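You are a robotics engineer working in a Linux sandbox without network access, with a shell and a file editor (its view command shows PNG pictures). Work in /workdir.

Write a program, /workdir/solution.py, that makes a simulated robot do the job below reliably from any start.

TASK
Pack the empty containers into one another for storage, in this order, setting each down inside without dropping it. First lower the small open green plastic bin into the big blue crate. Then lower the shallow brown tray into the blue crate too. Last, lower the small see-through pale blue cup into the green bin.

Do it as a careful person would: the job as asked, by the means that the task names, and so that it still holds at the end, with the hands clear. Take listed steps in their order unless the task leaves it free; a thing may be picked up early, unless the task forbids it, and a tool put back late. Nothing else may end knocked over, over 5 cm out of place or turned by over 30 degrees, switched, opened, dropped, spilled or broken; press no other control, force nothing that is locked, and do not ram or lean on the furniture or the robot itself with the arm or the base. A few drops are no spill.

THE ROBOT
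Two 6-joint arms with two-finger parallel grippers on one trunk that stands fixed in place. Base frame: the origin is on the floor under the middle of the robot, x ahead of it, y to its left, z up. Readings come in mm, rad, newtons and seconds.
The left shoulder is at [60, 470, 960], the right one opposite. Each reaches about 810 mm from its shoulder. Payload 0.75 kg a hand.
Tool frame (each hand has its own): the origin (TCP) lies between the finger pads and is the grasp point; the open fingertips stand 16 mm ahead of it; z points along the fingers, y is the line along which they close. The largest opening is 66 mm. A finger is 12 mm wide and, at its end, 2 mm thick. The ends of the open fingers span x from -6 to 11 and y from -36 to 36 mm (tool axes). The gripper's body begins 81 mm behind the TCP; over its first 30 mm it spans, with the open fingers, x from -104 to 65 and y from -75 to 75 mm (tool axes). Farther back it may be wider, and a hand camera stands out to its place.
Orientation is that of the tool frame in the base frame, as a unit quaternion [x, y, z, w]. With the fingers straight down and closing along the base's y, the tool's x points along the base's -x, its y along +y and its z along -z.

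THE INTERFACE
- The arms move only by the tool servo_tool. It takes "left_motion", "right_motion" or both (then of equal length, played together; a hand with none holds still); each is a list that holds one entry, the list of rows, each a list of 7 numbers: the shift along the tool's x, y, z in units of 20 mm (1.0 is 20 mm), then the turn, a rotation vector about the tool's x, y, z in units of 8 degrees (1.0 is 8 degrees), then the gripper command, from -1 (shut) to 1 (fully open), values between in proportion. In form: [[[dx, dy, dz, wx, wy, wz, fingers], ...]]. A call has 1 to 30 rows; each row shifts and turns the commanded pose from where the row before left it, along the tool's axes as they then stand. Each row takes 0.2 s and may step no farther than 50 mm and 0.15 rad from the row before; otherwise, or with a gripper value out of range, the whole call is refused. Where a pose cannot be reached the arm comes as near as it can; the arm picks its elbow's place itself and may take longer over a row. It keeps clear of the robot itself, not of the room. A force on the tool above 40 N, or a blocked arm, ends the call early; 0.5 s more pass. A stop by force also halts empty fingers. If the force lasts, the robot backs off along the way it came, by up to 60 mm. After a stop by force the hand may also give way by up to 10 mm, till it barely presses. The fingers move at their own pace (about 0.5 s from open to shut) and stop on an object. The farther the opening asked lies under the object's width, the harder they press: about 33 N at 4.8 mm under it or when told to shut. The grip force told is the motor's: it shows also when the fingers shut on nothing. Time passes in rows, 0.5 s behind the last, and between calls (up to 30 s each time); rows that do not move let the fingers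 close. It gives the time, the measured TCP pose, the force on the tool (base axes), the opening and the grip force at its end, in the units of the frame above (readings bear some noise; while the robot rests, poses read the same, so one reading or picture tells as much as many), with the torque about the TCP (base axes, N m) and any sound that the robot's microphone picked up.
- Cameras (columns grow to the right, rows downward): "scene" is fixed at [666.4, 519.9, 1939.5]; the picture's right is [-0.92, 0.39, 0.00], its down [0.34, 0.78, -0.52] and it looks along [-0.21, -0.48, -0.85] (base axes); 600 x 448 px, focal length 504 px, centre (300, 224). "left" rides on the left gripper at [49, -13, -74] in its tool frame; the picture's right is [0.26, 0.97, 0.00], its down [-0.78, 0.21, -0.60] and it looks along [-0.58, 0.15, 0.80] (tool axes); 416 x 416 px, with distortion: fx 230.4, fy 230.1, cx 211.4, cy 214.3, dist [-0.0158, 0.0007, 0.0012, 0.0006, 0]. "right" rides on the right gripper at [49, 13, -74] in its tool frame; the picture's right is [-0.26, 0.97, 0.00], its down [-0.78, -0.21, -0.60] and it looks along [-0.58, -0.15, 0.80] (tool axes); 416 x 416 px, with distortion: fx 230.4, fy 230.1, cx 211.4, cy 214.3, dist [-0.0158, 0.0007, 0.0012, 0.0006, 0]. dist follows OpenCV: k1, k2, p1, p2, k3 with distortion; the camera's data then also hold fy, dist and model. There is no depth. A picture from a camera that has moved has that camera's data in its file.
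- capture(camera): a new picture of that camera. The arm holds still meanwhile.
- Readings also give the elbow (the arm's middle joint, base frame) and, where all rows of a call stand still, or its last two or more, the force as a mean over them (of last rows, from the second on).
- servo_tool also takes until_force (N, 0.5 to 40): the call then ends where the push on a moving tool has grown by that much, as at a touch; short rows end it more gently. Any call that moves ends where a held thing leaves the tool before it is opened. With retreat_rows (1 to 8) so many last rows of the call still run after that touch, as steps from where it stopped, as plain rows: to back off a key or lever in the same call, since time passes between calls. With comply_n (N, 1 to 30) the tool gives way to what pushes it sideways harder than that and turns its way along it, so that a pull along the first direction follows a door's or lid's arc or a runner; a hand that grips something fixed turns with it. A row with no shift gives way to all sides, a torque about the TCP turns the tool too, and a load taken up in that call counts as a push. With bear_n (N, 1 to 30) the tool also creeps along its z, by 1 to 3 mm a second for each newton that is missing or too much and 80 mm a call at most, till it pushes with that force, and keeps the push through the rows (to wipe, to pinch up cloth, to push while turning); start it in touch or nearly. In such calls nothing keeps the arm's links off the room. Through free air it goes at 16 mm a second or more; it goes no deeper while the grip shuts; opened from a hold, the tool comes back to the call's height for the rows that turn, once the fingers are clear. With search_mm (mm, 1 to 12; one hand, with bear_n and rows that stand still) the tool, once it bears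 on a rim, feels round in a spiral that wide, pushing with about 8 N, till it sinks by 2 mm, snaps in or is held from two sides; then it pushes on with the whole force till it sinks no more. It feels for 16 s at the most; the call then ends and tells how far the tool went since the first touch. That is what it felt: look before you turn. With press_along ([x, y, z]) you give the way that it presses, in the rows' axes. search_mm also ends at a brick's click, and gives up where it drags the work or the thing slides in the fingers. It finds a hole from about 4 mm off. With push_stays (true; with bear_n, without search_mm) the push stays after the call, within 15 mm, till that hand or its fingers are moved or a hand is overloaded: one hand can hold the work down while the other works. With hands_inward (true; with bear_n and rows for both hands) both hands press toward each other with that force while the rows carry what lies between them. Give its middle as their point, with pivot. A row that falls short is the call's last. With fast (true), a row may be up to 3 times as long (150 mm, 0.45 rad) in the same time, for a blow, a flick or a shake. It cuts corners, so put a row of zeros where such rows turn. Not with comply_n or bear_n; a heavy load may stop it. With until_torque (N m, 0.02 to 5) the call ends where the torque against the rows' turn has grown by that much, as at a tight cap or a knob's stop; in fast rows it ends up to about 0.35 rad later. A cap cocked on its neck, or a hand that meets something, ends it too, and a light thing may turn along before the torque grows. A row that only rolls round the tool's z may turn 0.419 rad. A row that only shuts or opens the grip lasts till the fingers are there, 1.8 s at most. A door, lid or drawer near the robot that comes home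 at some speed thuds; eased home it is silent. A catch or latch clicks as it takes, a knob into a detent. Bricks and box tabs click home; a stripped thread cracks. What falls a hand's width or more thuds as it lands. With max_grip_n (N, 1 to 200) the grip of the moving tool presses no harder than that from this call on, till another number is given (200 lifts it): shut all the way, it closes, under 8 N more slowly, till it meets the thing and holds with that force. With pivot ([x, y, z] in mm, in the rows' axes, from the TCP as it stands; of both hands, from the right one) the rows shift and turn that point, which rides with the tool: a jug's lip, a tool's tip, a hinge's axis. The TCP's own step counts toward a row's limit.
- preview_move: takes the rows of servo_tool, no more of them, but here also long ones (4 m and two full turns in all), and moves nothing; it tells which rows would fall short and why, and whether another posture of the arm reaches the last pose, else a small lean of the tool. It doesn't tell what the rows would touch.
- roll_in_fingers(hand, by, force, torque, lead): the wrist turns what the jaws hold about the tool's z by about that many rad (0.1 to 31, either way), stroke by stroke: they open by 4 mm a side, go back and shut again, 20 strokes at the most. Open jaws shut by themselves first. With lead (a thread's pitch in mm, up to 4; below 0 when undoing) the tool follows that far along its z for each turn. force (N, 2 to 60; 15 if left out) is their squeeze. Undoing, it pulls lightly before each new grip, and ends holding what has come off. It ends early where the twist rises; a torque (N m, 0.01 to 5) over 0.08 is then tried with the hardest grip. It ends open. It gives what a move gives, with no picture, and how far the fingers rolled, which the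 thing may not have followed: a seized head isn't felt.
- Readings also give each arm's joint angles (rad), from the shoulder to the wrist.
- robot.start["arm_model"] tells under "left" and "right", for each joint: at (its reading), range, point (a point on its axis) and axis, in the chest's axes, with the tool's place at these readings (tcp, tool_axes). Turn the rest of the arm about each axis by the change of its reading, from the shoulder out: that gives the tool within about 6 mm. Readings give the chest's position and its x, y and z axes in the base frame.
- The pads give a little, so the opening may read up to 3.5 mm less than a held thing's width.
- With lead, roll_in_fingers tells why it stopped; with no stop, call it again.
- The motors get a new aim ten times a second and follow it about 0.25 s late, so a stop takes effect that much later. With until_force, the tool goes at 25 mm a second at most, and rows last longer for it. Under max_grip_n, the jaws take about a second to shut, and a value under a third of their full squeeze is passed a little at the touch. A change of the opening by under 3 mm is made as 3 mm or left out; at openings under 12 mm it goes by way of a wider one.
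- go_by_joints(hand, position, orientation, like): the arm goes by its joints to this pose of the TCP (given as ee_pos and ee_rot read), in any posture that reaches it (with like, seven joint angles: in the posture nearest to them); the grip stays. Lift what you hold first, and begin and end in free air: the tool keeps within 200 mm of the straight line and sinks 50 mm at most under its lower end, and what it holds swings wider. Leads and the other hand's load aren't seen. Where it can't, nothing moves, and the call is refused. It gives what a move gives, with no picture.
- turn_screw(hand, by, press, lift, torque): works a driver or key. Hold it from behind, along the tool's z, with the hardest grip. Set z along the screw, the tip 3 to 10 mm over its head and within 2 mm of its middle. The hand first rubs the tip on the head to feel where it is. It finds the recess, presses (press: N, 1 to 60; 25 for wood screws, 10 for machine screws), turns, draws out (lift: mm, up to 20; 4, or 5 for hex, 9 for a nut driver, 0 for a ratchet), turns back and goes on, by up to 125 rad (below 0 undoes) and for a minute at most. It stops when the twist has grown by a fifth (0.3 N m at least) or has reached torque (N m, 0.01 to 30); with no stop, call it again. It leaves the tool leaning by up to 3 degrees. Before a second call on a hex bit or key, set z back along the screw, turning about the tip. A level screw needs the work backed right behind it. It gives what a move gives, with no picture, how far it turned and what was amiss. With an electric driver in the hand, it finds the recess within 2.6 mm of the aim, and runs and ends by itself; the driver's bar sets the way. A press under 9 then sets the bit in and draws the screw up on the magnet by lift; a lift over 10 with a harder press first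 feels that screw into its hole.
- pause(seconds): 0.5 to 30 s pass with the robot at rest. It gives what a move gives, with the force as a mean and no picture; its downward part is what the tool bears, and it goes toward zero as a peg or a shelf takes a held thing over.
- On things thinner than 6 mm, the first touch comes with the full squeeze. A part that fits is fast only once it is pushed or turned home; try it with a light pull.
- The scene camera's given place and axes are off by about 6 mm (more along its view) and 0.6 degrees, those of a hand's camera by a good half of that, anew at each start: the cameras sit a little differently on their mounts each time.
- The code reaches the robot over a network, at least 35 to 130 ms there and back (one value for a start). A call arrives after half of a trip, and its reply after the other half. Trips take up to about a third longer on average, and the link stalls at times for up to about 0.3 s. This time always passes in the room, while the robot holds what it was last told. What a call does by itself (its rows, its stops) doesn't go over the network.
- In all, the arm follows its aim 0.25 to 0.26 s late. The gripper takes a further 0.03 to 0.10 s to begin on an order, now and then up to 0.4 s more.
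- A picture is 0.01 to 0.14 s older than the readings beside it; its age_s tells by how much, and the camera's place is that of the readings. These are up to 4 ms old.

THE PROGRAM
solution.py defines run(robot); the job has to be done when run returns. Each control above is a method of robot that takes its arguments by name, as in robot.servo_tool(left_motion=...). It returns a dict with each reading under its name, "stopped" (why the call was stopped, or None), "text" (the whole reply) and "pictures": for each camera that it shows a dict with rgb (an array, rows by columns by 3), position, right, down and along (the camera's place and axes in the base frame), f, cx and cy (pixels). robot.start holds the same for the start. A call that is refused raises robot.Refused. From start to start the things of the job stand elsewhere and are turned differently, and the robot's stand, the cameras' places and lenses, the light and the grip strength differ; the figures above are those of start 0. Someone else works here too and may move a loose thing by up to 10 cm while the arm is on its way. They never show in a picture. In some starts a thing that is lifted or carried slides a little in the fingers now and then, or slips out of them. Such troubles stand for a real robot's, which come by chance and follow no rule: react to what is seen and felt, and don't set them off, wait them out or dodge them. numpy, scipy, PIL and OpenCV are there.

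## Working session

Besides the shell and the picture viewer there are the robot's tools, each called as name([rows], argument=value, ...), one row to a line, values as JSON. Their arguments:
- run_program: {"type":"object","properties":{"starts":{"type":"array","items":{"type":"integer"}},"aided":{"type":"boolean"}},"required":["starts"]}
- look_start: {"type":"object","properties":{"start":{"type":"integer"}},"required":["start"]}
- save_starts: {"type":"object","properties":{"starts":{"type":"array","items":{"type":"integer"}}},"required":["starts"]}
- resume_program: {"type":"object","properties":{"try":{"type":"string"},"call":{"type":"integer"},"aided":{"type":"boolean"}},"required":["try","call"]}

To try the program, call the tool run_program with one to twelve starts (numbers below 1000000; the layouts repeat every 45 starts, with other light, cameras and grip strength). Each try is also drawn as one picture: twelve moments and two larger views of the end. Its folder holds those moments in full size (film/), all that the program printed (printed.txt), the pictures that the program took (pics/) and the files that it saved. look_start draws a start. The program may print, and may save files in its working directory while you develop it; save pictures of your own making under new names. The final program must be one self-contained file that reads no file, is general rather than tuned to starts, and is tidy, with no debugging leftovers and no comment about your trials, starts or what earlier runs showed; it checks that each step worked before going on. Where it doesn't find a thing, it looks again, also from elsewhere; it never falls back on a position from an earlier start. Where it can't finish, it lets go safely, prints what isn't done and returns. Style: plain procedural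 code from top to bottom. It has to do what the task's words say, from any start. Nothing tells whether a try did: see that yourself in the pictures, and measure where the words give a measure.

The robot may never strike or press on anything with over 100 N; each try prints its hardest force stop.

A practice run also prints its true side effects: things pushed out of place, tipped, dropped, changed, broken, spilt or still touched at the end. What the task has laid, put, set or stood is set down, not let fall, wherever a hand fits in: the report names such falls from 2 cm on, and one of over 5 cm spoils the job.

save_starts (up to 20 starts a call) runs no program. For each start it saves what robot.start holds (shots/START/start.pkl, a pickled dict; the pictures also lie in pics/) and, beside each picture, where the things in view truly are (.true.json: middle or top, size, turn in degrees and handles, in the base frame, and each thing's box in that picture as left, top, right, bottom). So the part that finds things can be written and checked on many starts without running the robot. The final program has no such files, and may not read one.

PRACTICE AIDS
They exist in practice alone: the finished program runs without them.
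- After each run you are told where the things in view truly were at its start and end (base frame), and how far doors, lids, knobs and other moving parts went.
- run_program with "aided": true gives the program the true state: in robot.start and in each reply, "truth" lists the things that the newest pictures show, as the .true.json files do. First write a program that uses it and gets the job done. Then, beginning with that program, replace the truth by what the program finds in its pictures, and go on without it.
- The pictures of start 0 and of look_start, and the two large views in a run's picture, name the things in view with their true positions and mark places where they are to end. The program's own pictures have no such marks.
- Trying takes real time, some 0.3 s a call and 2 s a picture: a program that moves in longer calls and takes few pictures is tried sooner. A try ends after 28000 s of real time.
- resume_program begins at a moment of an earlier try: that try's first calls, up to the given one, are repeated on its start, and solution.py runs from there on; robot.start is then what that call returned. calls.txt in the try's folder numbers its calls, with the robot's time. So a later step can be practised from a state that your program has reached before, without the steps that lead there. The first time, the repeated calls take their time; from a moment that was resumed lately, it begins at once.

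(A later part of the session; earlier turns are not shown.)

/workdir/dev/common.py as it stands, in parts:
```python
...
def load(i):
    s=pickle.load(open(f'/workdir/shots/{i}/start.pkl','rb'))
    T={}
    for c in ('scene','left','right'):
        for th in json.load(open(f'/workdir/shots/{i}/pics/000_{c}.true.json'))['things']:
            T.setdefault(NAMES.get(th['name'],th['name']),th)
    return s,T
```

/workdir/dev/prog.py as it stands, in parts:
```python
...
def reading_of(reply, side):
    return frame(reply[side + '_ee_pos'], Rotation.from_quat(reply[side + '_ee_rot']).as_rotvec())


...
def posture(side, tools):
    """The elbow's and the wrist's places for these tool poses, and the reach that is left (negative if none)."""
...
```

run_program(starts=[0,11,12,13,15,16,17,19,20,21,24,25], aided=true)

```text
start 0: the program ran to its end; ended at 197 s after 127 calls; force stops 0; side effects: none; picture: runs/019_start0/film.png
truly, at the start (base frame, mm): capsule box middle [515.0, -324.0, 935.0], turned 168.0 degrees; can box middle [524.0, -51.0, 994.0], turned -178.0 degrees; finds tray middle [552.0, 322.0, 921.0], turned -5.0 degrees; dosing cup middle [660.0, -387.0, 939.0], turned -168.0 degrees
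truly, at the end (base frame, mm): capsule box middle [594.0, -53.0, 943.0], turned -179.0 degrees; can box middle [524.0, -51.0, 994.0], turned -178.0 degrees; finds tray middle [430.0, -69.0, 925.0], turned -90.0 degrees; dosing cup middle [611.0, -59.0, 951.0], turned -136.0 degrees
truly, parts that move: tap spout turns from -37 (shut) to 20 (open) degrees: -37 at the start, -37 to -37 on the way, -37 at the end; cold tap turns from 0 (shut) to 90 (open) degrees: 0 at the start, 0 to 0 on the way, 0 at the end; freshener button slides from 0 (shut) to 4 (open) mm: -0 at the start, -0 to -0 on the way, -0 at the end; boiler spur switch turns from -10 (shut) to 10 (open) degrees: 10 at the start, 10 to 10 on the way, 10 at the end
Setback in pack: it does not show where it was
calls 127 real 279

start 11: the program ran to its end; ended at 183 s after 116 calls; force stops 0; side effects: none; picture: runs/019_start11/film.png
truly, at the start (base frame, mm): capsule box middle [333.0, -231.0, 935.0], turned -54.0 degrees; can box middle [470.0, 87.0, 994.0], turned -90.0 degrees; finds tray middle [392.0, 414.0, 921.0], turned -27.0 degrees; dosing cup middle [549.0, -206.0, 939.0], turned 69.0 degrees; freshener button middle [568.0, -572.0, 1079.0], slid to -0.0 (shut 0.0, open 4.0); scouring sponge middle [578.0, 399.0, 987.0]; air freshener middle [568.0, -572.0, 989.0], turned -125.0 degrees; dish cloth middle [591.0, 399.0, 953.0], its own corners [[590.0, 447.0, 946.0], [584.0, 441.0, 947.0], [519.0, 426.0, 941.0], [535.0, 431.0, 950.0]], 38% lying open; sponge middle [575.0, 390.0, 928.0]; tap spout middle [681.0, 586.0, 1105.0], turned to -37.0 degrees (shut -37.0, open 20.0); lid middle [632.0, 303.0, 997.0], turned -100.0 degrees; liner pack middle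 [705.0, -505.0, 1099.0]; caddy lid middle [715.0, -500.0, 1080.0], turned -122.0 degrees; pine oil bottle middle [632.0, 303.0, 959.0], turned -100.0 degrees
truly, at the end (base frame, mm): capsule box middle [486.0, 22.0, 943.0], turned -94.0 degrees; can box middle [470.0, 87.0, 994.0], turned -90.0 degrees; finds tray middle [504.0, 189.0, 925.0], turned -2.0 degrees; dosing cup middle [477.0, 42.0, 951.0], turned 112.0 degrees; freshener button middle [568.0, -572.0, 1079.0], slid to -0.0 (shut 0.0, open 4.0); scouring sponge middle [578.0, 399.0, 987.0]; air freshener middle [568.0, -572.0, 989.0], turned -125.0 degrees; dish cloth middle [591.0, 399.0, 953.0], its own corners [[590.0, 447.0, 946.0], [584.0, 441.0, 947.0], [519.0, 426.0, 941.0], [535.0, 431.0, 950.0]], 38% lying open; sponge middle [575.0, 390.0, 928.0]; lid middle [632.0, 303.0, 997.0], turned -100.0 degrees; liner pack middle [705.0, -505.0, 1099.0]; caddy lid middle [715.0, -500.0, 1080.0], turned -122.0 degrees; pine oil bottle middle [632.0, 303.0, 959.0], turned -100.0 degrees
truly, parts that move: freshener button slides from 0 (shut) to 4 (open) mm: -0 at the start, -0 to -0 on the way, -0 at the end; tap spout turns from -37 (shut) to 20 (open) degrees: -37 at the start, -37 to -37 on the way, -37 at the end; cold tap turns from 0 (shut) to 90 (open) degrees: 0 at the start, 0 to 0 on the way, 0 at the end
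calls 116 real 244

start 12: the program ran to its end; ended at 193 s after 127 calls; force stops 0; side effects: none; picture: runs/019_start12/film.png
truly, at the start (base frame, mm): capsule box middle [452.0, -322.0, 935.0], turned 74.0 degrees; can box middle [502.0, 30.0, 994.0], turned -3.0 degrees; finds tray middle [412.0, 363.0, 921.0], turned 80.0 degrees; dosing cup middle [593.0, -294.0, 939.0], turned -13.0 degrees; freshener button middle [618.0, -622.0, 1079.0], slid to -0.0 (shut 0.0, open 4.0); scouring sponge middle [628.0, 349.0, 987.0]; air freshener middle [618.0, -622.0, 989.0], turned -125.0 degrees; dish cloth middle [641.0, 349.0, 953.0], its own corners [[640.0, 397.0, 946.0], [634.0, 391.0, 947.0], [569.0, 376.0, 941.0], [585.0, 381.0, 950.0]], 38% lying open; sponge middle [625.0, 340.0, 928.0]; tap spout middle [731.0, 536.0, 1105.0], turned to -37.0 degrees (shut -37.0, open 20.0)
truly, at the end (base frame, mm): capsule box middle [567.0, -6.0, 943.0], turned 70.0 degrees; can box middle [502.0, 30.0, 994.0], turned -3.0 degrees; finds tray middle [394.0, 79.0, 925.0], turned -93.0 degrees; dosing cup middle [579.0, -16.0, 951.0], turned -10.0 degrees; freshener button middle [618.0, -622.0, 1079.0], slid to -0.0 (shut 0.0, open 4.0); air freshener middle [618.0, -622.0, 989.0], turned -125.0 degrees; scouring sponge middle [628.0, 349.0, 987.0]; dish cloth middle [641.0, 349.0, 953.0], its own corners [[640.0, 397.0, 946.0], [634.0, 391.0, 947.0], [569.0, 376.0, 941.0], [585.0, 381.0, 950.0]], 38% lying open; sponge middle [625.0, 340.0, 928.0]; tap spout middle [731.0, 536.0, 1105.0], turned to -37.0 degrees (shut -37.0, open 20.0)
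truly, parts that move: freshener button slides from 0 (shut) to 4 (open) mm: -0 at the start, -0 to -0 on the way, -0 at the end; tap spout turns from -37 (shut) to 20 (open) degrees: -37 at the start, -37 to -37 on the way, -37 at the end; boiler spur switch turns from -10 (shut) to 10 (open) degrees: 10 at the start, 10 to 10 on the way, 10 at the end; room light switch turns from -10 (shut) to 10 (open) degrees: 10 at the start, 10 to 10 on the way, 10 at the end; cold tap turns from 0 (shut) to 90 (open) degrees: 0 at the start, 0 to 0 on the way, 0 at the end
Setback in pack: it is not where it was
calls 127 real 264

start 13: the program ran to its end; ended at 183 s after 120 calls; force stops 0; side effects: none; picture: runs/019_start13/film.png
truly, at the start (base frame, mm): capsule box middle [401.0, -357.0, 935.0], turned 139.0 degrees; can box middle [492.0, 46.0, 994.0], turned 87.0 degrees; finds tray middle [501.0, 352.0, 921.0], turned -70.0 degrees; dosing cup middle [573.0, -397.0, 939.0], turned 51.0 degrees; room light switch middle [245.0, -690.0, 1174.0], turned to 10.0 degrees (shut -10.0, open 10.0); freshener button middle [618.0, -622.0, 1079.0], slid to -0.0 (shut 0.0, open 4.0); scouring sponge middle [628.0, 349.0, 987.0]; air freshener middle [618.0, -622.0, 989.0], turned -125.0 degrees; dish cloth middle [641.0, 349.0, 953.0], its own corners [[640.0, 397.0, 946.0], [634.0, 391.0, 947.0], [569.0, 376.0, 941.0], [585.0, 381.0, 950.0]], 38% lying open; sponge middle [625.0, 340.0, 928.0]; tap spout middle [731.0, 536.0, 1105.0], turned to -37.0 degrees (shut -37.0, open 20.0)
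truly, at the end (base frame, mm): capsule box middle [515.0, -37.0, 943.0], turned 177.0 degrees; can box middle [492.0, 46.0, 994.0], turned 87.0 degrees; finds tray middle [470.0, 150.0, 925.0], turned -3.0 degrees; dosing cup middle [524.0, -51.0, 951.0], turned 49.0 degrees; room light switch middle [245.0, -690.0, 1174.0], turned to 10.0 degrees (shut -10.0, open 10.0); freshener button middle [618.0, -622.0, 1079.0], slid to -0.0 (shut 0.0, open 4.0); air freshener middle [618.0, -622.0, 989.0], turned -125.0 degrees; scouring sponge middle [628.0, 349.0, 987.0]; dish cloth middle [641.0, 349.0, 953.0], its own corners [[640.0, 397.0, 946.0], [634.0, 391.0, 947.0], [569.0, 376.0, 941.0], [585.0, 381.0, 950.0]], 38% lying open; sponge middle [625.0, 340.0, 928.0]; tap spout middle [731.0, 536.0, 1105.0], turned to -37.0 degrees (shut -37.0, open 20.0)
truly, parts that move: room light switch turns from -10 (shut) to 10 (open) degrees: 10 at the start, 10 to 10 on the way, 10 at the end; freshener button slides from 0 (shut) to 4 (open) mm: -0 at the start, -0 to -0 on the way, -0 at the end; tap spout turns from -37 (shut) to 20 (open) degrees: -37 at the start, -37 to -37 on the way, -37 at the end; cold tap turns from 0 (shut) to 90 (open) degrees: 0 at the start, 0 to 0 on the way, 0 at the end; hot tap turns from 0 (shut) to 90 (open) degrees: -0 at the start, -0 to -0 on the way, -0 at the end; boiler spur switch turns from -10 (shut) to 10 (open) degrees: 10 at the start, 10 to 10 on the way, 10 at the end
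calls 120 real 243

start 15: the program ran to its end; ended at 182 s after 117 calls; force stops 0; side effects: none; picture: runs/019_start15/film.png
truly, at the start (base frame, mm): capsule box middle [413.0, -312.0, 935.0], turned -9.0 degrees; can box middle [449.0, -3.0, 994.0], turned 79.0 degrees; finds tray middle [448.0, 353.0, 921.0], turned -130.0 degrees; dosing cup middle [591.0, -344.0, 939.0], turned 51.0 degrees; freshener button middle [618.0, -622.0, 1079.0], slid to -0.0 (shut 0.0, open 4.0); scouring sponge middle [628.0, 349.0, 987.0]; air freshener middle [618.0, -622.0, 989.0], turned -125.0 degrees; dish cloth middle [641.0, 349.0, 953.0], its own corners [[640.0, 397.0, 946.0], [634.0, 391.0, 947.0], [569.0, 376.0, 941.0], [585.0, 381.0, 950.0]], 38% lying open; sponge middle [625.0, 340.0, 928.0]; tap spout middle [731.0, 536.0, 1105.0], turned to -37.0 degrees (shut -37.0, open 20.0)
truly, at the end (base frame, mm): capsule box middle [464.0, -83.0, 943.0], turned -13.0 degrees; can box middle [449.0, -3.0, 994.0], turned 79.0 degrees; finds tray middle [423.0, 108.0, 925.0], turned -11.0 degrees; dosing cup middle [476.0, -92.0, 951.0], turned 22.0 degrees; freshener button middle [618.0, -622.0, 1079.0], slid to -0.0 (shut 0.0, open 4.0); air freshener middle [618.0, -622.0, 989.0], turned -125.0 degrees; scouring sponge middle [628.0, 349.0, 987.0]; dish cloth middle [641.0, 349.0, 953.0], its own corners [[640.0, 397.0, 946.0], [634.0, 391.0, 947.0], [569.0, 376.0, 941.0], [585.0, 381.0, 950.0]], 38% lying open; sponge middle [625.0, 340.0, 928.0]
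truly, parts that move: freshener button slides from 0 (shut) to 4 (open) mm: -0 at the start, -0 to -0 on the way, -0 at the end; tap spout turns from -37 (shut) to 20 (open) degrees: -37 at the start, -37 to -37 on the way, -37 at the end; cold tap turns from 0 (shut) to 90 (open) degrees: 0 at the start, 0 to 0 on the way, 0 at the end; hot tap turns from 0 (shut) to 90 (open) degrees: -0 at the start, -0 to -0 on the way, -0 at the end
calls 117 real 256

start 16: the program ran to its end; ended at 183 s after 122 calls; force stops 0; side effects: none; picture: runs/019_start16/film.png
truly, at the start (base frame, mm): capsule box middle [464.0, -365.0, 935.0], turned 8.0 degrees; can box middle [523.0, -76.0, 994.0], turned 93.0 degrees; finds tray middle [457.0, 312.0, 921.0], turned 87.0 degrees; dosing cup middle [647.0, -443.0, 939.0], turned 166.0 degrees; freshener button middle [668.0, -672.0, 1079.0], slid to -0.0 (shut 0.0, open 4.0); scouring sponge middle [678.0, 299.0, 987.0]
truly, at the end (base frame, mm): capsule box middle [566.0, -152.0, 943.0], turned -6.0 degrees; can box middle [523.0, -76.0, 994.0], turned 93.0 degrees; finds tray middle [540.0, 9.0, 925.0], turned 10.0 degrees; dosing cup middle [573.0, -165.0, 951.0], turned 156.0 degrees; freshener button middle [668.0, -672.0, 1079.0], slid to -0.0 (shut 0.0, open 4.0)
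truly, parts that move: freshener button slides from 0 (shut) to 4 (open) mm: -0 at the start, -0 to -0 on the way, -0 at the end; tap spout turns from -37 (shut) to 20 (open) degrees: -37 at the start, -37 to -37 on the way, -37 at the end; boiler spur switch turns from -10 (shut) to 10 (open) degrees: 10 at the start, 10 to 10 on the way, 10 at the end; cold tap turns from 0 (shut) to 90 (open) degrees: 0 at the start, 0 to 0 on the way, 0 at the end; first filling valve turns from 0 (shut) to 90 (open) degrees: -0 at the start, -0 to -0 on the way, -0 at the end
calls 122 real 254

start 17: the program ran to its end; ended at 203 s after 132 calls; force stops 0; side effects: none; picture: runs/019_start17/film.png
truly, at the start (base frame, mm): capsule box middle [394.0, -375.0, 935.0], turned 157.0 degrees; can box middle [520.0, 37.0, 994.0], turned -90.0 degrees; finds tray middle [467.0, 338.0, 921.0], turned -132.0 degrees; dosing cup middle [583.0, -372.0, 939.0], turned -80.0 degrees; room light switch middle [245.0, -690.0, 1174.0], turned to 10.0 degrees (shut -10.0, open 10.0); freshener button middle [618.0, -622.0, 1079.0], slid to -0.0 (shut 0.0, open 4.0); scouring sponge middle [628.0, 349.0, 987.0]; air freshener middle [618.0, -622.0, 989.0], turned -125.0 degrees; dish cloth middle [641.0, 349.0, 953.0], its own corners [[640.0, 397.0, 946.0], [634.0, 391.0, 947.0], [569.0, 376.0, 941.0], [585.0, 381.0, 950.0]], 38% lying open; sponge middle [625.0, 340.0, 928.0]; tap spout middle [731.0, 536.0, 1105.0], turned to -37.0 degrees (shut -37.0, open 20.0)
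truly, at the end (base frame, mm): capsule box middle [544.0, -48.0, 943.0], turned 178.0 degrees; can box middle [520.0, 37.0, 994.0], turned -90.0 degrees; finds tray middle [476.0, 141.0, 925.0], turned 0.0 degrees; dosing cup middle [555.0, -60.0, 951.0], turned -79.0 degrees; freshener button middle [618.0, -622.0, 1079.0], slid to -0.0 (shut 0.0, open 4.0); air freshener middle [618.0, -622.0, 989.0], turned -125.0 degrees; scouring sponge middle [628.0, 349.0, 987.0]; dish cloth middle [641.0, 349.0, 953.0], its own corners [[640.0, 397.0, 946.0], [634.0, 391.0, 947.0], [569.0, 376.0, 941.0], [585.0, 381.0, 950.0]], 38% lying open; sponge middle [625.0, 340.0, 928.0]; tap spout middle [731.0, 536.0, 1105.0], turned to -37.0 degrees (shut -37.0, open 20.0)
truly, parts that move: room light switch turns from -10 (shut) to 10 (open) degrees: 10 at the start, 10 to 10 on the way, 10 at the end; freshener button slides from 0 (shut) to 4 (open) mm: -0 at the start, -0 to -0 on the way, -0 at the end; tap spout turns from -37 (shut) to 20 (open) degrees: -37 at the start, -37 to -37 on the way, -37 at the end; cold tap turns from 0 (shut) to 90 (open) degrees: 0 at the start, 0 to 0 on the way, 0 at the end; boiler spur switch turns from -10 (shut) to 10 (open) degrees: 10 at the start, 10 to 10 on the way, 10 at the end; hot tap turns from 0 (shut) to 90 (open) degrees: -0 at the start, -0 to -0 on the way, -0 at the end
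Setback in pack: it came down on something
calls 132 real 283

start 19: the program ran to its end; ended at 184 s after 120 calls; force stops 0; side effects: none; picture: runs/019_start19/film.png
truly, at the start (base frame, mm): capsule box middle [401.0, -343.0, 935.0], turned 84.0 degrees; can box middle [470.0, -13.0, 994.0], turned -90.0 degrees; finds tray middle [381.0, 309.0, 921.0], turned -91.0 degrees; dosing cup middle [565.0, -388.0, 939.0], turned 52.0 degrees; freshener button middle [568.0, -672.0, 1079.0], slid to -0.0 (shut 0.0, open 4.0); scouring sponge middle [578.0, 299.0, 987.0]; air freshener middle [568.0, -672.0, 989.0], turned -125.0 degrees; tap spout middle [681.0, 486.0, 1105.0], turned to -37.0 degrees (shut -37.0, open 20.0); dish cloth middle [591.0, 299.0, 953.0], its own corners [[590.0, 347.0, 946.0], [584.0, 341.0, 947.0], [519.0, 326.0, 941.0], [535.0, 331.0, 950.0]], 38% lying open; sponge middle [575.0, 290.0, 928.0]; liner pack middle [705.0, -605.0, 1099.0]; caddy lid middle [715.0, -600.0, 1080.0], turned -122.0 degrees
truly, at the end (base frame, mm): capsule box middle [442.0, -100.0, 943.0], turned 1.0 degrees; can box middle [470.0, -13.0, 994.0], turned -90.0 degrees; finds tray middle [428.0, 83.0, 925.0], turned -1.0 degrees; dosing cup middle [458.0, -111.0, 951.0], turned 45.0 degrees; freshener button middle [568.0, -672.0, 1079.0], slid to -0.0 (shut 0.0, open 4.0); scouring sponge middle [578.0, 299.0, 987.0]; air freshener middle [568.0, -672.0, 989.0], turned -125.0 degrees; dish cloth middle [591.0, 299.0, 953.0], its own corners [[590.0, 347.0, 946.0], [584.0, 341.0, 947.0], [519.0, 326.0, 941.0], [535.0, 331.0, 950.0]], 38% lying open; sponge middle [575.0, 290.0, 928.0]; liner pack middle [705.0,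 -605.0, 1099.0]; caddy lid middle [715.0, -600.0, 1080.0], turned -122.0 degrees
truly, parts that move: freshener button slides from 0 (shut) to 4 (open) mm: -0 at the start, -0 to -0 on the way, -0 at the end; tap spout turns from -37 (shut) to 20 (open) degrees: -37 at the start, -37 to -37 on the way, -37 at the end; cold tap turns from 0 (shut) to 90 (open) degrees: 0 at the start, 0 to 0 on the way, 0 at the end; boiler spur switch turns from -10 (shut) to 10 (open) degrees: 10 at the start, 10 to 10 on the way, 10 at the end
calls 120 real 254

start 20: the program ran to its end; ended at 180 s after 116 calls; force stops 0; side effects: none; picture: runs/019_start20/film.png
truly, at the start (base frame, mm): capsule box middle [393.0, -326.0, 935.0], turned -86.0 degrees; can box middle [490.0, 62.0, 994.0], turned 6.0 degrees; finds tray middle [464.0, 358.0, 921.0], turned -146.0 degrees; dosing cup middle [612.0, -352.0, 939.0], turned 177.0 degrees; freshener button middle [618.0, -622.0, 1079.0], slid to -0.0 (shut 0.0, open 4.0); scouring sponge middle [628.0, 349.0, 987.0]; air freshener middle [618.0, -622.0, 989.0], turned -125.0 degrees; dish cloth middle [641.0, 349.0, 953.0], its own corners [[640.0, 397.0, 946.0], [634.0, 391.0, 947.0], [569.0, 376.0, 941.0], [585.0, 381.0, 950.0]], 38% lying open; sponge middle [625.0, 340.0, 928.0]; tap spout middle [731.0, 536.0, 1105.0], turned to -37.0 degrees (shut -37.0, open 20.0)
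truly, at the end (base frame, mm): capsule box middle [554.0, 33.0, 943.0], turned -109.0 degrees; can box middle [490.0, 62.0, 994.0], turned 6.0 degrees; finds tray middle [382.0, 86.0, 925.0], turned 96.0 degrees; dosing cup middle [552.0, 6.0, 951.0], turned -145.0 degrees; freshener button middle [618.0, -622.0, 1079.0], slid to -0.0 (shut 0.0, open 4.0); scouring sponge middle [628.0, 349.0, 987.0]; air freshener middle [618.0, -622.0, 989.0], turned -125.0 degrees; dish cloth middle [641.0, 349.0, 953.0], its own corners [[640.0, 397.0, 946.0], [634.0, 391.0, 947.0], [569.0, 376.0, 941.0], [585.0, 381.0, 950.0]], 38% lying open; sponge middle [625.0, 340.0, 928.0]; tap spout middle [731.0, 536.0, 1105.0], turned to -37.0 degrees (shut -37.0, open 20.0)
truly, parts that move: freshener button slides from 0 (shut) to 4 (open) mm: -0 at the start, -0 to -0 on the way, -0 at the end; tap spout turns from -37 (shut) to 20 (open) degrees: -37 at the start, -37 to -37 on the way, -37 at the end; first filling valve turns from 0 (shut) to 90 (open) degrees: -0 at the start, -0 to -0 on the way, -0 at the end; cold tap turns from 0 (shut) to 90 (open) degrees: 0 at the start, 0 to 0 on the way, 0 at the end; hot tap turns from 0 (shut) to 90 (open) degrees: -0 at the start, -0 to -0 on the way, -0 at the end; boiler spur switch turns from -10 (shut) to 10 (open) degrees: 10 at the start, 10 to 10 on the way, 10 at the end
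calls 116 real 248

start 21: the program ran to its end; ended at 206 s after 130 calls; force stops 0; side effects: none; picture: runs/019_start21/film.png
truly, at the start (base frame, mm): capsule box middle [379.0, -294.0, 935.0], turned -74.0 degrees; can box middle [520.0, 37.0, 994.0], turned -90.0 degrees; finds tray middle [451.0, 338.0, 921.0], turned -13.0 degrees; dosing cup middle [522.0, -388.0, 939.0], turned -116.0 degrees; room light switch middle [245.0, -690.0, 1174.0], turned to 10.0 degrees (shut -10.0, open 10.0); freshener button middle [618.0, -622.0, 1079.0], slid to -0.0 (shut 0.0, open 4.0); scouring sponge middle [628.0, 349.0, 987.0]; air freshener middle [618.0, -622.0, 989.0], turned -125.0 degrees; dish cloth middle [641.0, 349.0, 953.0], its own corners [[640.0, 397.0, 946.0], [634.0, 391.0, 947.0], [569.0, 376.0, 941.0], [585.0, 381.0, 950.0]], 38% lying open; sponge middle [625.0, 340.0, 928.0]; tap spout middle [731.0, 536.0, 1105.0], turned to -37.0 degrees (shut -37.0, open 20.0)
truly, at the end (base frame, mm): capsule box middle [522.0, -33.0, 943.0], turned -88.0 degrees; can box middle [520.0, 37.0, 994.0], turned -90.0 degrees; finds tray middle [466.0, 123.0, 925.0], turned -176.0 degrees; dosing cup middle [530.0, -18.0, 951.0], turned -85.0 degrees; room light switch middle [245.0, -690.0, 1174.0], turned to 10.0 degrees (shut -10.0, open 10.0); freshener button middle [618.0, -622.0, 1079.0], slid to -0.0 (shut 0.0, open 4.0); air freshener middle [618.0, -622.0, 989.0], turned -125.0 degrees; scouring sponge middle [628.0, 349.0, 987.0]; dish cloth middle [641.0, 349.0, 953.0], its own corners [[640.0, 397.0, 946.0], [634.0, 391.0, 947.0], [569.0, 376.0, 941.0], [585.0, 381.0, 950.0]], 38% lying open; sponge middle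 [625.0, 340.0, 928.0]
truly, parts that move: room light switch turns from -10 (shut) to 10 (open) degrees: 10 at the start, 10 to 10 on the way, 10 at the end; freshener button slides from 0 (shut) to 4 (open) mm: -0 at the start, -0 to -0 on the way, -0 at the end; tap spout turns from -37 (shut) to 20 (open) degrees: -37 at the start, -37 to -37 on the way, -37 at the end; cold tap turns from 0 (shut) to 90 (open) degrees: 0 at the start, 0 to 0 on the way, 0 at the end; boiler spur switch turns from -10 (shut) to 10 (open) degrees: 10 at the start, 10 to 10 on the way, 10 at the end
Setback in pack: it is not where it was
calls 130 real 287

start 24: the program ran to its end; ended at 188 s after 123 calls; force stops 0; side effects: none; picture: runs/019_start24/film.png
truly, at the start (base frame, mm): capsule box middle [432.0, -346.0, 935.0], turned 102.0 degrees; can box middle [423.0, 90.0, 994.0], turned -89.0 degrees; finds tray middle [420.0, 397.0, 921.0], turned 124.0 degrees; dosing cup middle [470.0, -199.0, 939.0], turned 104.0 degrees; freshener button middle [568.0, -572.0, 1079.0], slid to -0.0 (shut 0.0, open 4.0); air freshener middle [568.0, -572.0, 989.0], turned -125.0 degrees; scouring sponge middle [578.0, 399.0, 987.0]; dish cloth middle [591.0, 399.0, 953.0], its own corners [[590.0, 447.0, 946.0], [584.0, 441.0, 947.0], [519.0, 426.0, 941.0], [535.0, 431.0, 950.0]], 38% lying open; sponge middle [575.0, 390.0, 928.0]; tap spout middle [681.0, 586.0, 1105.0], turned to -37.0 degrees (shut -37.0, open 20.0); lid middle [632.0, 303.0, 997.0], turned -100.0 degrees; liner pack middle [705.0, -505.0, 1099.0]; caddy lid middle [715.0, -500.0, 1080.0], turned -122.0 degrees; pine oil bottle middle [632.0, 303.0, 959.0], turned -100.0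 degrees
truly, at the end (base frame, mm): capsule box middle [429.0, 21.0, 943.0], turned 91.0 degrees; can box middle [423.0, 90.0, 994.0], turned -89.0 degrees; finds tray middle [388.0, 186.0, 925.0], turned 1.0 degrees; dosing cup middle [433.0, 45.0, 951.0], turned 135.0 degrees; freshener button middle [568.0, -572.0, 1079.0], slid to -0.0 (shut 0.0, open 4.0); air freshener middle [568.0, -572.0, 989.0], turned -125.0 degrees; scouring sponge middle [578.0, 399.0, 987.0]; dish cloth middle [591.0, 399.0, 953.0], its own corners [[590.0, 447.0, 946.0], [584.0, 441.0, 947.0], [519.0, 426.0, 941.0], [535.0, 431.0, 950.0]], 38% lying open; sponge middle [575.0, 390.0, 928.0]; liner pack middle [705.0, -505.0, 1099.0]; lid middle [632.0, 303.0, 997.0], turned -100.0 degrees; caddy lid middle [715.0, -500.0, 1080.0], turned -122.0 degrees; pine oil bottle middle [632.0, 303.0, 959.0], turned -100.0 degrees
truly, parts that move: freshener button slides from 0 (shut) to 4 (open) mm: -0 at the start, -0 to -0 on the way, -0 at the end; tap spout turns from -37 (shut) to 20 (open) degrees: -37 at the start, -37 to -37 on the way, -37 at the end; cold tap turns from 0 (shut) to 90 (open) degrees: 0 at the start, 0 to 0 on the way, 0 at the end; boiler spur switch turns from -10 (shut) to 10 (open) degrees: 10 at the start, 10 to 10 on the way, 10 at the end; hot tap turns from 0 (shut) to 90 (open) degrees: -0 at the start, -0 to -0 on the way, -0 at the end
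calls 123 real 251

start 25: the program ran to its end; ended at 170 s after 115 calls; force stops 0; side effects: none; picture: runs/019_start25/film.png
truly, at the start (base frame, mm): capsule box middle [385.0, -300.0, 935.0], turned -20.0 degrees; can box middle [520.0, 37.0, 994.0], turned -90.0 degrees; finds tray middle [486.0, 359.0, 921.0], turned -51.0 degrees; dosing cup middle [610.0, -321.0, 939.0], turned 157.0 degrees; freshener button middle [618.0, -622.0, 1079.0], slid to -0.0 (shut 0.0, open 4.0); scouring sponge middle [628.0, 349.0, 987.0]; air freshener middle [618.0, -622.0, 989.0], turned -125.0 degrees; dish cloth middle [641.0, 349.0, 953.0], its own corners [[640.0, 397.0, 946.0], [634.0, 391.0, 947.0], [569.0, 376.0, 941.0], [585.0, 381.0, 950.0]], 38% lying open; sponge middle [625.0, 340.0, 928.0]; tap spout middle [731.0, 536.0, 1105.0], turned to -37.0 degrees (shut -37.0, open 20.0)
truly, at the end (base frame, mm): capsule box middle [540.0, -41.0, 943.0], turned 0.0 degrees; can box middle [520.0, 37.0, 994.0], turned -90.0 degrees; finds tray middle [506.0, 143.0, 925.0], turned -2.0 degrees; dosing cup middle [559.0, -47.0, 951.0], turned 164.0 degrees; freshener button middle [618.0, -622.0, 1079.0], slid to -0.0 (shut 0.0, open 4.0); air freshener middle [618.0, -622.0, 989.0], turned -125.0 degrees; scouring sponge middle [628.0, 349.0, 987.0]; dish cloth middle [641.0, 349.0, 953.0], its own corners [[640.0, 397.0, 946.0], [634.0, 391.0, 947.0], [569.0, 376.0, 941.0], [585.0, 381.0, 950.0]], 38% lying open; sponge middle [625.0, 340.0, 928.0]
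truly, parts that move: freshener button slides from 0 (shut) to 4 (open) mm: -0 at the start, -0 to -0 on the way, -0 at the end; tap spout turns from -37 (shut) to 20 (open) degrees: -37 at the start, -37 to -37 on the way, -37 at the end; cold tap turns from 0 (shut) to 90 (open) degrees: 0 at the start, 0 to 0 on the way, 0 at the end; hot tap turns from 0 (shut) to 90 (open) degrees: -0 at the start, -0 to -0 on the way, -0 at the end; boiler spur switch turns from -10 (shut) to 10 (open) degrees: 10 at the start, 10 to 10 on the way, 10 at the end
calls 115 real 247
```

```bash
cd /workdir/dev; python3 sm.py 019; grep -B16 -A2 "SAY" ../runs/019_start17/dev.txt | cut -c1-150
```

```text
start0 
  bin r c4 t27 31/31: 38/1 40/1 g2.2 H(1,-0,7 13/12) >(0,1,2 11) T3 
  tray l c10 t15 20/29: 36/.97 31/1 T-1 g1.9 H(-3,-3,2 22/21) T0 
  cup r c10 t31 25/24: 59/1 ?cup@r23 !!pack: it does not show where it was 
  cup r c12 t31 25/26: 63/1 55/1 g3.8 H(7,3,3 14/21) T-0
start11 
  bin r c6 t21 32/32: 35/.97 31/1 g2.2 H(2,-5,4 13/13) >(-0,-3,-2 12) T-0 
  tray l c2 t0 33/29: 57/1 38/1 T-1 g7.5 H(1,-2,3 5/3) >(0,0,2 4) T1 
  cup r c11 t31 24/22: 64/.99 54/.97 g3.5 H(4,2,2 15/20) >(3,3,5 17) T1
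start12 
  bin r c5 t24 30/35: 54/1 48/1 g2.2 H(2,-2,6 11/11) T4 
  tray l c1 t6 30/32: 43/1 35/1 T-0 g2.2 H(2,0,2 19/18) T0 
  cup r c14 t31 21/21: 59/.99 38/1 !!pack: it is not where it was 
  cup r c16 t34 20/20: 58/.99 60/.98 g6.2 H(4,-2,5 15/18) >(-1,3,1 16) T-2
start13 
  bin r c1 t6 33/36: 38/.95 35/1 g2.2 H(0,-0,5 17/17) >(-0,0,0 15) T2 
  tray l c3 t24 32/36: 51/.96 33/.89 T-1 g2.2 H(-5,-1,1 2/2) >(2,3,1 2) T-0 
  cup r c4 t18 29/29: 67/.98 59/1 g2.2 H(4,-1,4 11/13) >(1,3,2 15) T-1
start15 
  bin r c2 t6 28/38: 39/.97 42/1 g2.2 H(-1,2,2 10/11) >(-2,-2,0 11) T1 
  tray l c9 t0 28/30: 65/.98 45/1 T-1 g2.2 H(-0,-0,1 21/20) >(3,-1,-1 22) T-0 
  cup r c2 t9 33/29: 70/1 51/.97 g1.8 H(4,6,2 11/13) >(1,6,6 14) T1
start16 
  bin r c4 t27 28/34: 39/.95 28/1 g2.1 H(1,0,4 1/1) T3 
  tray l c21 t21 23/31: 53/1 36/1 T-0 g2.1 H(-3,2,-0 19/21) T-1 
  cup r c2 t11 32/27: 68/.99 52/.98 g2.1 H(6,4,4 16/20) T-0
start17 
  bin r c3 t12 27/36: 47/1 40/1 g2.2 H(0,1,6 17/17) >(-0,2,3 16) T3 
  tray l c9 t9 32/34: 48/1 38/.97 T-1 g2.0 H(1,-0,0 18/19) >(-0,1,0 18) T1 
  cup r c6 t26 28/26: 66/1 64/.98 g4.2 H(3,-0,5 11/13) >(-1,4,2 14) T38 !!pack: it came down on something 
  cup r c2 t23 28/27: H(-1,4,7 17/15) >(-2,8,4 18) T13
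start19 
  bin r c2 t12 42/33: 38/1 32/1 g2.3 H(-1,-3,5 19/19) T5 
  tray l c1 t12 35/36: 50/1 37/.93 T-1 g9.9 H(-2,-0,-0 15/17) >(1,-1,-2 19) T-1 
  cup r c1 t9 32/27: 72/1 56/.98 g4.9 H(4,4,4 10/13) >(1,5,6 14) T1
start20 
  bin r c10 t30 22/32: 46/1 45/.98 g2.0 H(-1,0,2 14/14) >(-0,-2,1 14) T1 
  tray l c6 t0 36/28: 66/.99 56/1 T-2 g2.0 H(-1,-2,-0 8/9) T0 
  cup r c19 t34 17/21: 57/1 54/.96 g6.2 H(3,1,1 12/17) >(1,2,2 14) T0
start21 
  bin r c5 t15 27/28: 35/1 31/1 g2.1 H(-1,-3,3 14/13) >(0,-8,1 10) T2 
  tray l c7 t15 27/25: 50/.98 42/1 !!pack: it is not where it was 
  tray l c15 t18 20/22: 41/1 27/1 T0 g1.9 H(-1,1,1 29/30) >(0,-0,1 30) T0 
  cup r c10 t31 26/22: 66/1 58/.99 g5.4 H(2,6,3 11/14) >(-0,5,3 14) T1
start24 
  bin r c3 t15 30/31: 38/.97 32/1 g2.1 H(0,-1,2 16/16) >(0,-2,-1 16) T-0 
  tray l c5 t0 27/29: 47/1 37/1 T-2 g2.0 H(1,1,1 9/10) T-1 
  cup r c9 t28 25/23: 66/1 56/.98 g4.8 H(1,1,2 12/14) T0
start25 
  bin r c4 t18 29/37: 36/1 29/1 g2.2 H(1,-1,6 19/19) >(-2,-3,2 18) T5 
  tray l c3 t18 30/34: 50/1 40/.98 T0 g1.9 H(-1,1,3 10/11) >(0,2,3 10) T3 
  cup r c7 t28 27/25: 64/1 54/.96 g5.8 H(4,-1,2 12/19) T-0
== put cup
#99 t158.0 r to [ 488.  -76. 1154.] err [ 1.3 -0.4 -2. ] rot [-0.9  0.4 -0.6] F [-8. -9. -4.] gap 4.0 
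#100 view24 scene held exp-true [ 3.2 -0.1  5.1] tilt 11/13
  slid 7 now [-1.2  3.6  2.2] tilt 14
    crate n88 s0.98 st0.4 ev85 [516.9  33.4 910.7] est-true [-0.1 -0.  -0.2] yaw 0
    bin n87 s0.91 st0.3 ev74 [539.5 -52.8 915.6] est-true [-1.5 -1.3  0.7] yaw 1
#101 t160.4 r to [ 505.  -64. 1109.] err [4.8 0.  4.2] rot [ 0.7 -0.7  0.2] F [-11. -12.  -6.] gap 4.0 
#102 t162.3 r to [ 518.  -49. 1058.] err [ 0.2  0.7 -2.9] rot [-0.1  0.1 -0.1] F [-9. -9. -4.] gap 4.0 
#103 view25 right held exp-true [-0.5  3.6  3.9] tilt 4/3
    bin n44 s1.00 st0.5 ev44 [542.7 -49.  916.5] est-true [1.7 2.5 1.6] yaw 1
#104 t163.4 r to [ 530.  -43. 1008.] err [-10.7  -4.4  34.7] rot [ 1.  -1.5  0.2] F [3. 4. 5.] gap 4.0 
#105 t164.8 r to [ 522.  -57. 1029.] err [ -1.7   0.8 -21.9] rot [-1.4  1.5 -0.1] F [10. 10.  0.] gap 4.0 
#106 t165.7 r to [534. -46. 993.] err [-13.3  -9.5  11.3] rot [-1.7  1.7 -0.1] F [14. 14.  1.] gap 4.0 
#107 t167.2 r to [535. -46. 990.] err [-1.8 -2.6 21.8] rot [ 1.5 -1.3 -0.2] F [-3. -2. -0.] gap 4.0 
#108 t168.1 r to [ 533.  -48. 1024.] err [ -0.2  -0.5 -13.4] rot [-0.2  0.2 -0.1] F [-4. -3.  0.] gap 4.0 
  touch at 38.808465258160936
SAY Setback in pack: it came down on something
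== pack cup
PLAN cup right cost 2 tilt 23 grasp [-21.9  13.9  52.9] goal [550.4 -53.3 920.5] clear 28/27
```

```bash
cd /workdir/dev; sed -n '/SAY/,$p' ../runs/019_start17/dev.txt | cut -c1-150 | head -40; sed -n 100,112p ../runs/019_start17/calls.txt; grep -h "err" ../runs/01[289]_*/dev.txt | python3 -c "
import sys,re,numpy as np
E=[]
for l in sys.stdin:
    m=re.search(r'err \[(.*?)\]',l); e=np.array(m[1].split(),float); E.append((np.linalg.norm(e),l.strip()[:130]))
E.sort(reverse=True); print(len(E),np.percentile([e for e,_ in E],[50,90,99]))
for e,l in E[:14]: print(l)
"
```

```text
SAY Setback in pack: it came down on something
== pack cup
PLAN cup right cost 2 tilt 23 grasp [-21.9  13.9  52.9] goal [550.4 -53.3 920.5] clear 28/27
== put cup
#109 t170.7 r to [ 526.  -51. 1046.] err [  4.    1.1 -22.1] rot [-0.9  1.   0.1] F [ 3.  2. -7.] gap 4.0 
#110 t171.7 r to [ 494.  -74. 1158.] err [  32.9   24.5 -126.3] rot [-6.9 10.4  0. ] F [ 2.  1. -7.] gap 4.0 
#111 t174.5 r to [ 494.  -77. 1160.] err [-3.2 -1.3  4.3] rot [0.1 0.  0.2] F [21. 19. 14.] gap 4.0 
#112 view26 scene held exp-true [-0.9  4.5  6.7] tilt 17/15
  slid 6 now [-1.7  8.4  4.1] tilt 18
    crate n88 s0.97 st0.5 ev83 [517.   33.3 910.5] est-true [-0.  -0.2 -0.4] yaw 0
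    bin n82 s0.85 st0.3 ev61 [539.6 -53.  915.5] est-true [-1.4 -1.5  0.6] yaw 1
#113 t177.2 r to [ 498.  -64. 1111.] err [-2.2 -5.3 21. ] rot [ 1.2 -1.8  0. ] F [-13. -13.  -9.] gap 4.0 
#114 t179.4 r to [ 511.  -50. 1061.] err [-0.8  0.4  3.7] rot [ 0.3 -0.4  0. ] F [0. 0. 4.] gap 4.0 
#115 view27 right held exp-true [-3.3  6.2 -1.7] tilt 6/4
    bin n46 s1.00 st0.2 ev46 [542.7 -49.4 915.6] est-true [1.7 2.2 0.7] yaw 1
#116 t180.4 r to [ 522.  -44. 1012.] err [-11.8  -5.6  51.8] rot [ 2.3 -2.6  0.1] F [2. 0. 5.] gap 4.0 
#117 t182.2 r to [ 507.  -64. 1049.] err [-2.8  1.2 -1. ] rot [ 0.3  0.1 -0.1] F [-9. -7. -2.] gap 4.0 
#118 t183.2 r to [ 513.  -59. 1035.] err [-7.3 -3.   8.1] rot [-0.   0.4 -0.1] F [-6. -5. -1.] gap 4.0 
#119 t184.6 r to [ 515.  -57. 1029.] err [-3.3 -1.5  1.1] rot [-0.2  0.2  0. ] F [-4. -3.  0.] gap 4.0 
#120 t186.0 r to [ 519.  -53. 1016.] err [-1.4 -2.5  0.6] rot [-0.1  0.1  0. ] F [-3. -2.  2.] gap 4.0 
#121 t187.4 r to [ 524.  -49. 1002.] err [-0.3 -2.   6.9] rot [ 0.4 -0.7 -0.1] F [-1. -1.  4.] gap 4.0 
#122 t188.6 r to [526. -47. 995.] err [  0.3  -1.7 -32.4] rot [-2.   2.  -0.1] F [ 7.  5. -4.] gap 4.0 
#123 t189.6 r to [526. -49. 957.] err [ 2.   2.2 33.6] rot [ 2.4 -2.6 -0.1] F [1. 0. 2.] gap 4.0 
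#124 t190.4 r to [ 528.  -47. 1002.] err [ -1.6  -1.5 -17.9] rot [-0.8  0.9 -0. ] F [-7. -8. -1.] gap 4.0 
  touch at 13.728324165093
#125 fingers 22.0 -> 22.0
#126 t193.5 r to [ 520.  -48. 1007.] err [-0.1 -1.3 13.7] rot [ 1.4 -1.1  0.2] F [-4. -6. -0.] gap 22.0 
#127 t194.3 r to [ 486.  -69. 1129.] err [  32.7   18.8 -108.3] rot [-7.8  7.1 -0. ] F [-5. -6. -0.] gap 22.0 
== locate cup
#128 t195.8 r to [ 512.  -54. 1056.] err [  1.3   0.1 -19.6] rot [-1.4  1.2 -0.3] F [ 3.  2. -4.] gap 22.0 
#129 t197.8 r to [ 480.  -74. 1130.] err [-1.5 -0.7 -3.4] rot [-0.4  0.2 -0.1] F [21. 18. 12.] gap 22.0 
#130 t199.2 r to [ 468. -144. 1140.] err [-0.4  4.6  1.6] rot [ 0.5 -0.3  0.6] F [ 0.  0. -8.] gap 66.0 
#131 view28 right 
    cup n62 s1.00 st0.6 ev62 [550.1 -62.1 921.3] est-true [-1.9  1.4  2.4] yaw 87
#132 t202.7 r to [ 301. -470. 1158.] err [-1.6 -3.9  3.9] rot [ 1.8 -1.3 -0.1] F [11. -0.  8.] gap 66.0 
['stopped', 'text', 'taken', 'truth', 'pictures']
100 158.1 s capture
101 160.4 s servo_tool
102 162.3 s servo_tool
103 162.3 s capture
104 163.4 s servo_tool
105 164.8 s servo_tool
106 165.7 s servo_tool
107 167.2 s servo_tool
108 168.1 s servo_tool
109 170.7 s servo_tool
110 171.7 s servo_tool
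111 174.5 s servo_tool
112 174.6 s capture
2477 [ 4.40454311 13.19931674 23.90803709]
#115 t169.9 r to [ 472.  -56. 1128.] err [  45.    18.1 -130.9] rot [-8.4  7.   0.2] F [-26. -23. -12.] gap 21.6 stopped in row 3 
#110 t171.7 r to [ 494.  -74. 1158.] err [  32.9   24.5 -126.3] rot [-6.9 10.4  0. ] F [ 2.  1. -7.] gap 4.0
#127 t194.3 r to [ 486.  -69. 1129.] err [  32.7   18.8 -108.3] rot [-7.8  7.1 -0. ] F [-5. -6. -0.] gap 22.0
#116 t180.4 r to [ 522.  -44. 1012.] err [-11.8  -5.6  51.8] rot [ 2.3 -2.6  0.1] F [2. 0. 5.] gap 4.0
#73 t110.8 l to [ 459.   -7. 1028.] err [-6.8 -0.9 36.7] rot [-2.9 -2.2 -0.3] F [-8.  8. -2.] gap 2.1
#104 t163.4 r to [ 530.  -43. 1008.] err [-10.7  -4.4  34.7] rot [ 1.  -1.5  0.2] F [3. 4. 5.] gap 4.0
#123 t189.6 r to [526. -49. 957.] err [ 2.   2.2 33.6] rot [ 2.4 -2.6 -0.1] F [1. 0. 2.] gap 4.0
#122 t188.6 r to [526. -47. 995.] err [  0.3  -1.7 -32.4] rot [-2.   2.  -0.1] F [ 7.  5. -4.] gap 4.0
#101 t146.3 r to [ 639. -172.  995.] err [  0.5  -0.2 -30.7] rot [-1.1  2.3  0.4] F [19.  9. -2.] gap 6.6
#82 t120.8 l to [530. 159. 977.] err [  1.    1.7 -30.3] rot [ 1.6  2.8 -0. ] F [ 7. -3. -5.] gap 22.1
#112 t172.9 r to [ 477.   10. 1009.] err [  2.6  -0.2 -29. ] rot [-1.9  1.7 -0. ] F [12. 17. -0.] gap 22.2
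#65 t91.9 r to [443.  24. 979.] err [ -0.1  -0.  -28.3] rot [-1.8  1.8  0.1] F [22. 24.  2.] gap 1.8
#96 t150.5 r to [ 653. -429. 1129.] err [-8.  -5.2 26.2] rot [-0.1 -2.1 -0.8] F [3. 0. 8.] gap 66.0
#120 t165.2 r to [ 485.   40. 1005.] err [  0.7  -0.3 -26.4] rot [-1.9  1.4 -0.2] F [-4. -4. -9.] gap 22.0
```

```bash
cd /workdir/runs/019_start17; ls -la . film | head -40; cat printed.txt; cd /workdir/dev; python3 - <<'E'
import pickle,numpy as np,prog as P
V=pickle.load(open('/workdir/runs/019_start17/views.pkl','rb'))
for k in (24,25,26,27):
    r=V[k]['job']['reply']; print(k,r['text'][:900]); t=P.reading_of(r,'right'); print(P.posture('right',t))
E
```

```text
.:
total 18364
drwxr-xr-x  4 agent agent     4096 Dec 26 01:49 .
drwxr-xr-x 53 agent agent     4096 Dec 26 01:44 ..
-rw-r--r--  1 agent agent     2776 Jan  1  1970 calls.txt
-rw-r--r--  1 agent agent    14547 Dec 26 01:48 dev.txt
drwxr-xr-x  2 agent agent     4096 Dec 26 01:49 film
-rw-r--r--  1 agent agent  1410674 Jan  1  1970 film.png
drwxr-xr-x  2 agent agent     4096 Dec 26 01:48 pics
-rw-r--r--  1 agent agent       62 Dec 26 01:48 printed.txt
-rw-r--r--  1 agent agent       70 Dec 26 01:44 solution.py
-rw-r--r--  1 agent agent 17343822 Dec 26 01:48 views.pkl

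film:
total 2976
drwxr-xr-x 2 agent agent   4096 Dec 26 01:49 .
drwxr-xr-x 4 agent agent   4096 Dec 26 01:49 ..
-rw-r--r-- 1 agent agent 273585 Jan  1  1970 00_0s.png
-rw-r--r-- 1 agent agent 281218 Jan  1  1970 01_13s.png
-rw-r--r-- 1 agent agent 230548 Jan  1  1970 02_29s.png
-rw-r--r-- 1 agent agent 230511 Jan  1  1970 03_47s.png
-rw-r--r-- 1 agent agent 229448 Jan  1  1970 04_62s.png
-rw-r--r-- 1 agent agent 237081 Jan  1  1970 05_79s.png
-rw-r--r-- 1 agent agent 231389 Jan  1  1970 06_95s.png
-rw-r--r-- 1 agent agent 280016 Jan  1  1970 07_108s.png
-rw-r--r-- 1 agent agent 238158 Jan  1  1970 08_129s.png
-rw-r--r-- 1 agent agent 229435 Jan  1  1970 09_158s.png
-rw-r--r-- 1 agent agent 271916 Jan  1  1970 10_175s.png
-rw-r--r-- 1 agent agent 275098 Jan  1  1970 11_203s.png
Setback in pack: it came down on something
calls 132 real 283
24 time: 158.0
left_ee_pos: [298.7, 480.5, 1161.0]
left_ee_rot: [0.024, 1.0, -0.006, 0.0]
left_force: [4.7, -0.5, 1.7]
left_wrist_torque: [0.0, -0.09, 0.02]
left_finger_gap: 65.8
left_gripper_force: 0.1
left_joint angles: [-0.054, -0.342, 0.0, 1.58, 0.012, 1.906, -0.098]
left_elbow: [16.0, 468.0, 1262.9]
right_ee_pos: [494.5, -77.8, 1145.7]
right_ee_rot: [-0.533, 0.794, 0.027, 0.291]
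right_force: [-7.6, -9.4, -4.5]
right_wrist_torque: [-0.29, 0.39, 0.07]
right_finger_gap: 4.0
right_gripper_force: 25.0
right_joint angles: [0.745, 0.51, 0.0, 0.653, -0.035, 1.388, -0.442]
right_elbow: [206.0, -335.1, 1193.1]
right joints allow a turn about the tool's z of: [3.491, -2.618]
chest position: [0.0, 0.1, 959.9]
chest axes: [[1.0, 0.0, 0.0], [0.0, 1.0, 0.0], [0.0, 0.0, 1.0]]
(array([ 205.50679735, -335.48035167, 1193.0387224 ]), array([ 407.95917265, -148.31505888, 1311.28502853]), np.float64(9.120386485608037))
25 time: 162.3
left_ee_pos: [298.5, 480.5, 1161.1]
left_ee_rot: [0.024, 1.0, -0.006, 0.0]
left_force: [3.4, 0.6, 2.0]
left_wrist_torque: [-0.02, -0.04, 0.02]
left_finger_gap: 65.8
left_gripper_force: 0.0
left_joint angles: [-0.054, -0.342, 0.0, 1.58, 0.012, 1.906, -0.098]
left_elbow: [16.0, 468.0, 1262.9]
right_ee_pos: [523.4, -50.3, 1050.0]
right_ee_rot: [-0.543, 0.812, 0.027, 0.214]
right_force: [-8.8, -9.3, -3.8]
right_wrist_torque: [0.38, -0.23, 0.1]
right_finger_gap: 4.0
right_gripper_force: 24.9
right_joint angles: [0.738, 0.871, 0.0, 0.276, -0.01, 1.562, -0.443]
right_elbow: [257.9, -290.1, 1107.9]
right joints allow a turn about the tool's z of: [3.491, -2.618]
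chest position: [0.0, 0.1, 959.9]
chest axes: [[1.0, 0.0, 0.0], [0.0, 1.0, 0.0], [0.0, 0.0, 1.0]]
(array([ 257.30378129, -290.12563453, 1109.30251349]), array([ 459.89825845, -105.42794254, 1231.13124736]), np.float64(-6.263211744838486))
26 time: 174.5
left_ee_pos: [298.0, 480.6, 1161.3]
left_ee_rot: [0.023, 1.0, -0.006, 0.001]
left_force: [3.1, 0.4, 1.2]
left_wrist_torque: [0.0, -0.04, 0.04]
left_finger_gap: 65.8
left_gripper_force: 0.1
left_joint angles: [-0.054, -0.344, 0.0, 1.58, 0.012, 1.906, -0.098]
left_elbow: [15.0, 468.0, 1263.1]
right_ee_pos: [496.1, -79.6, 1158.9]
right_ee_rot: [-0.539, 0.779, 0.076, 0.311]
right_force: [20.6, 18.8, 14.3]
right_wrist_torque: [-0.27, 0.18, -0.06]
right_finger_gap: 4.0
right_gripper_force: 24.9
right_joint angles: [0.7, 0.471, 0.0, 0.695, 0.091, 1.33, -0.503]
right_elbow: [205.0, -348.0, 1199.9]
right joints allow a turn about the tool's z of: [3.491, -2.443]
chest position: [0.0, 0.1, 959.9]
chest axes: [[1.0, 0.0, 0.0], [0.0, 1.0, 0.0], [0.0, 0.0, 1.0]]
(array([ 204.49817262, -348.21013733, 1200.54587392]), array([ 415.68744483, -170.20987619, 1317.65692523]), np.float64(12.223932914412785))
27 time: 179.4
left_ee_pos: [297.8, 480.7, 1161.5]
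left_ee_rot: [0.023, 1.0, -0.006, 0.002]
left_force: [2.5, -0.1, 1.3]
left_wrist_torque: [-0.02, -0.03, 0.01]
left_finger_gap: 65.8
left_gripper_force: 0.0
left_joint angles: [-0.054, -0.344, 0.0, 1.58, 0.012, 1.906, -0.098]
left_elbow: [15.1, 468.0, 1262.1]
right_ee_pos: [515.6, -51.1, 1062.1]
right_ee_rot: [-0.553, 0.805, 0.029, 0.214]
right_force: [0.0, 0.4, 4.0]
right_wrist_torque: [-0.41, 0.23, -0.04]
right_finger_gap: 4.0
right_gripper_force: 24.8
right_joint angles: [0.744, 0.843, 0.0, 0.284, -0.003, 1.58, -0.461]
right_elbow: [253.9, -290.9, 1115.1]
right joints allow a turn about the tool's z of: [0.0, 0.0]
chest position: [0.0, 0.1, 959.9]
chest axes: [[1.0, 0.0, 0.0], [0.0, 1.0, 0.0], [0.0, 0.0, 1.0]]
(array([ 253.07939046, -292.0893784 , 1116.98079405]), array([ 453.22991611, -107.66314656, 1243.1819513 ]), np.float64(-6.070061917106386))
```

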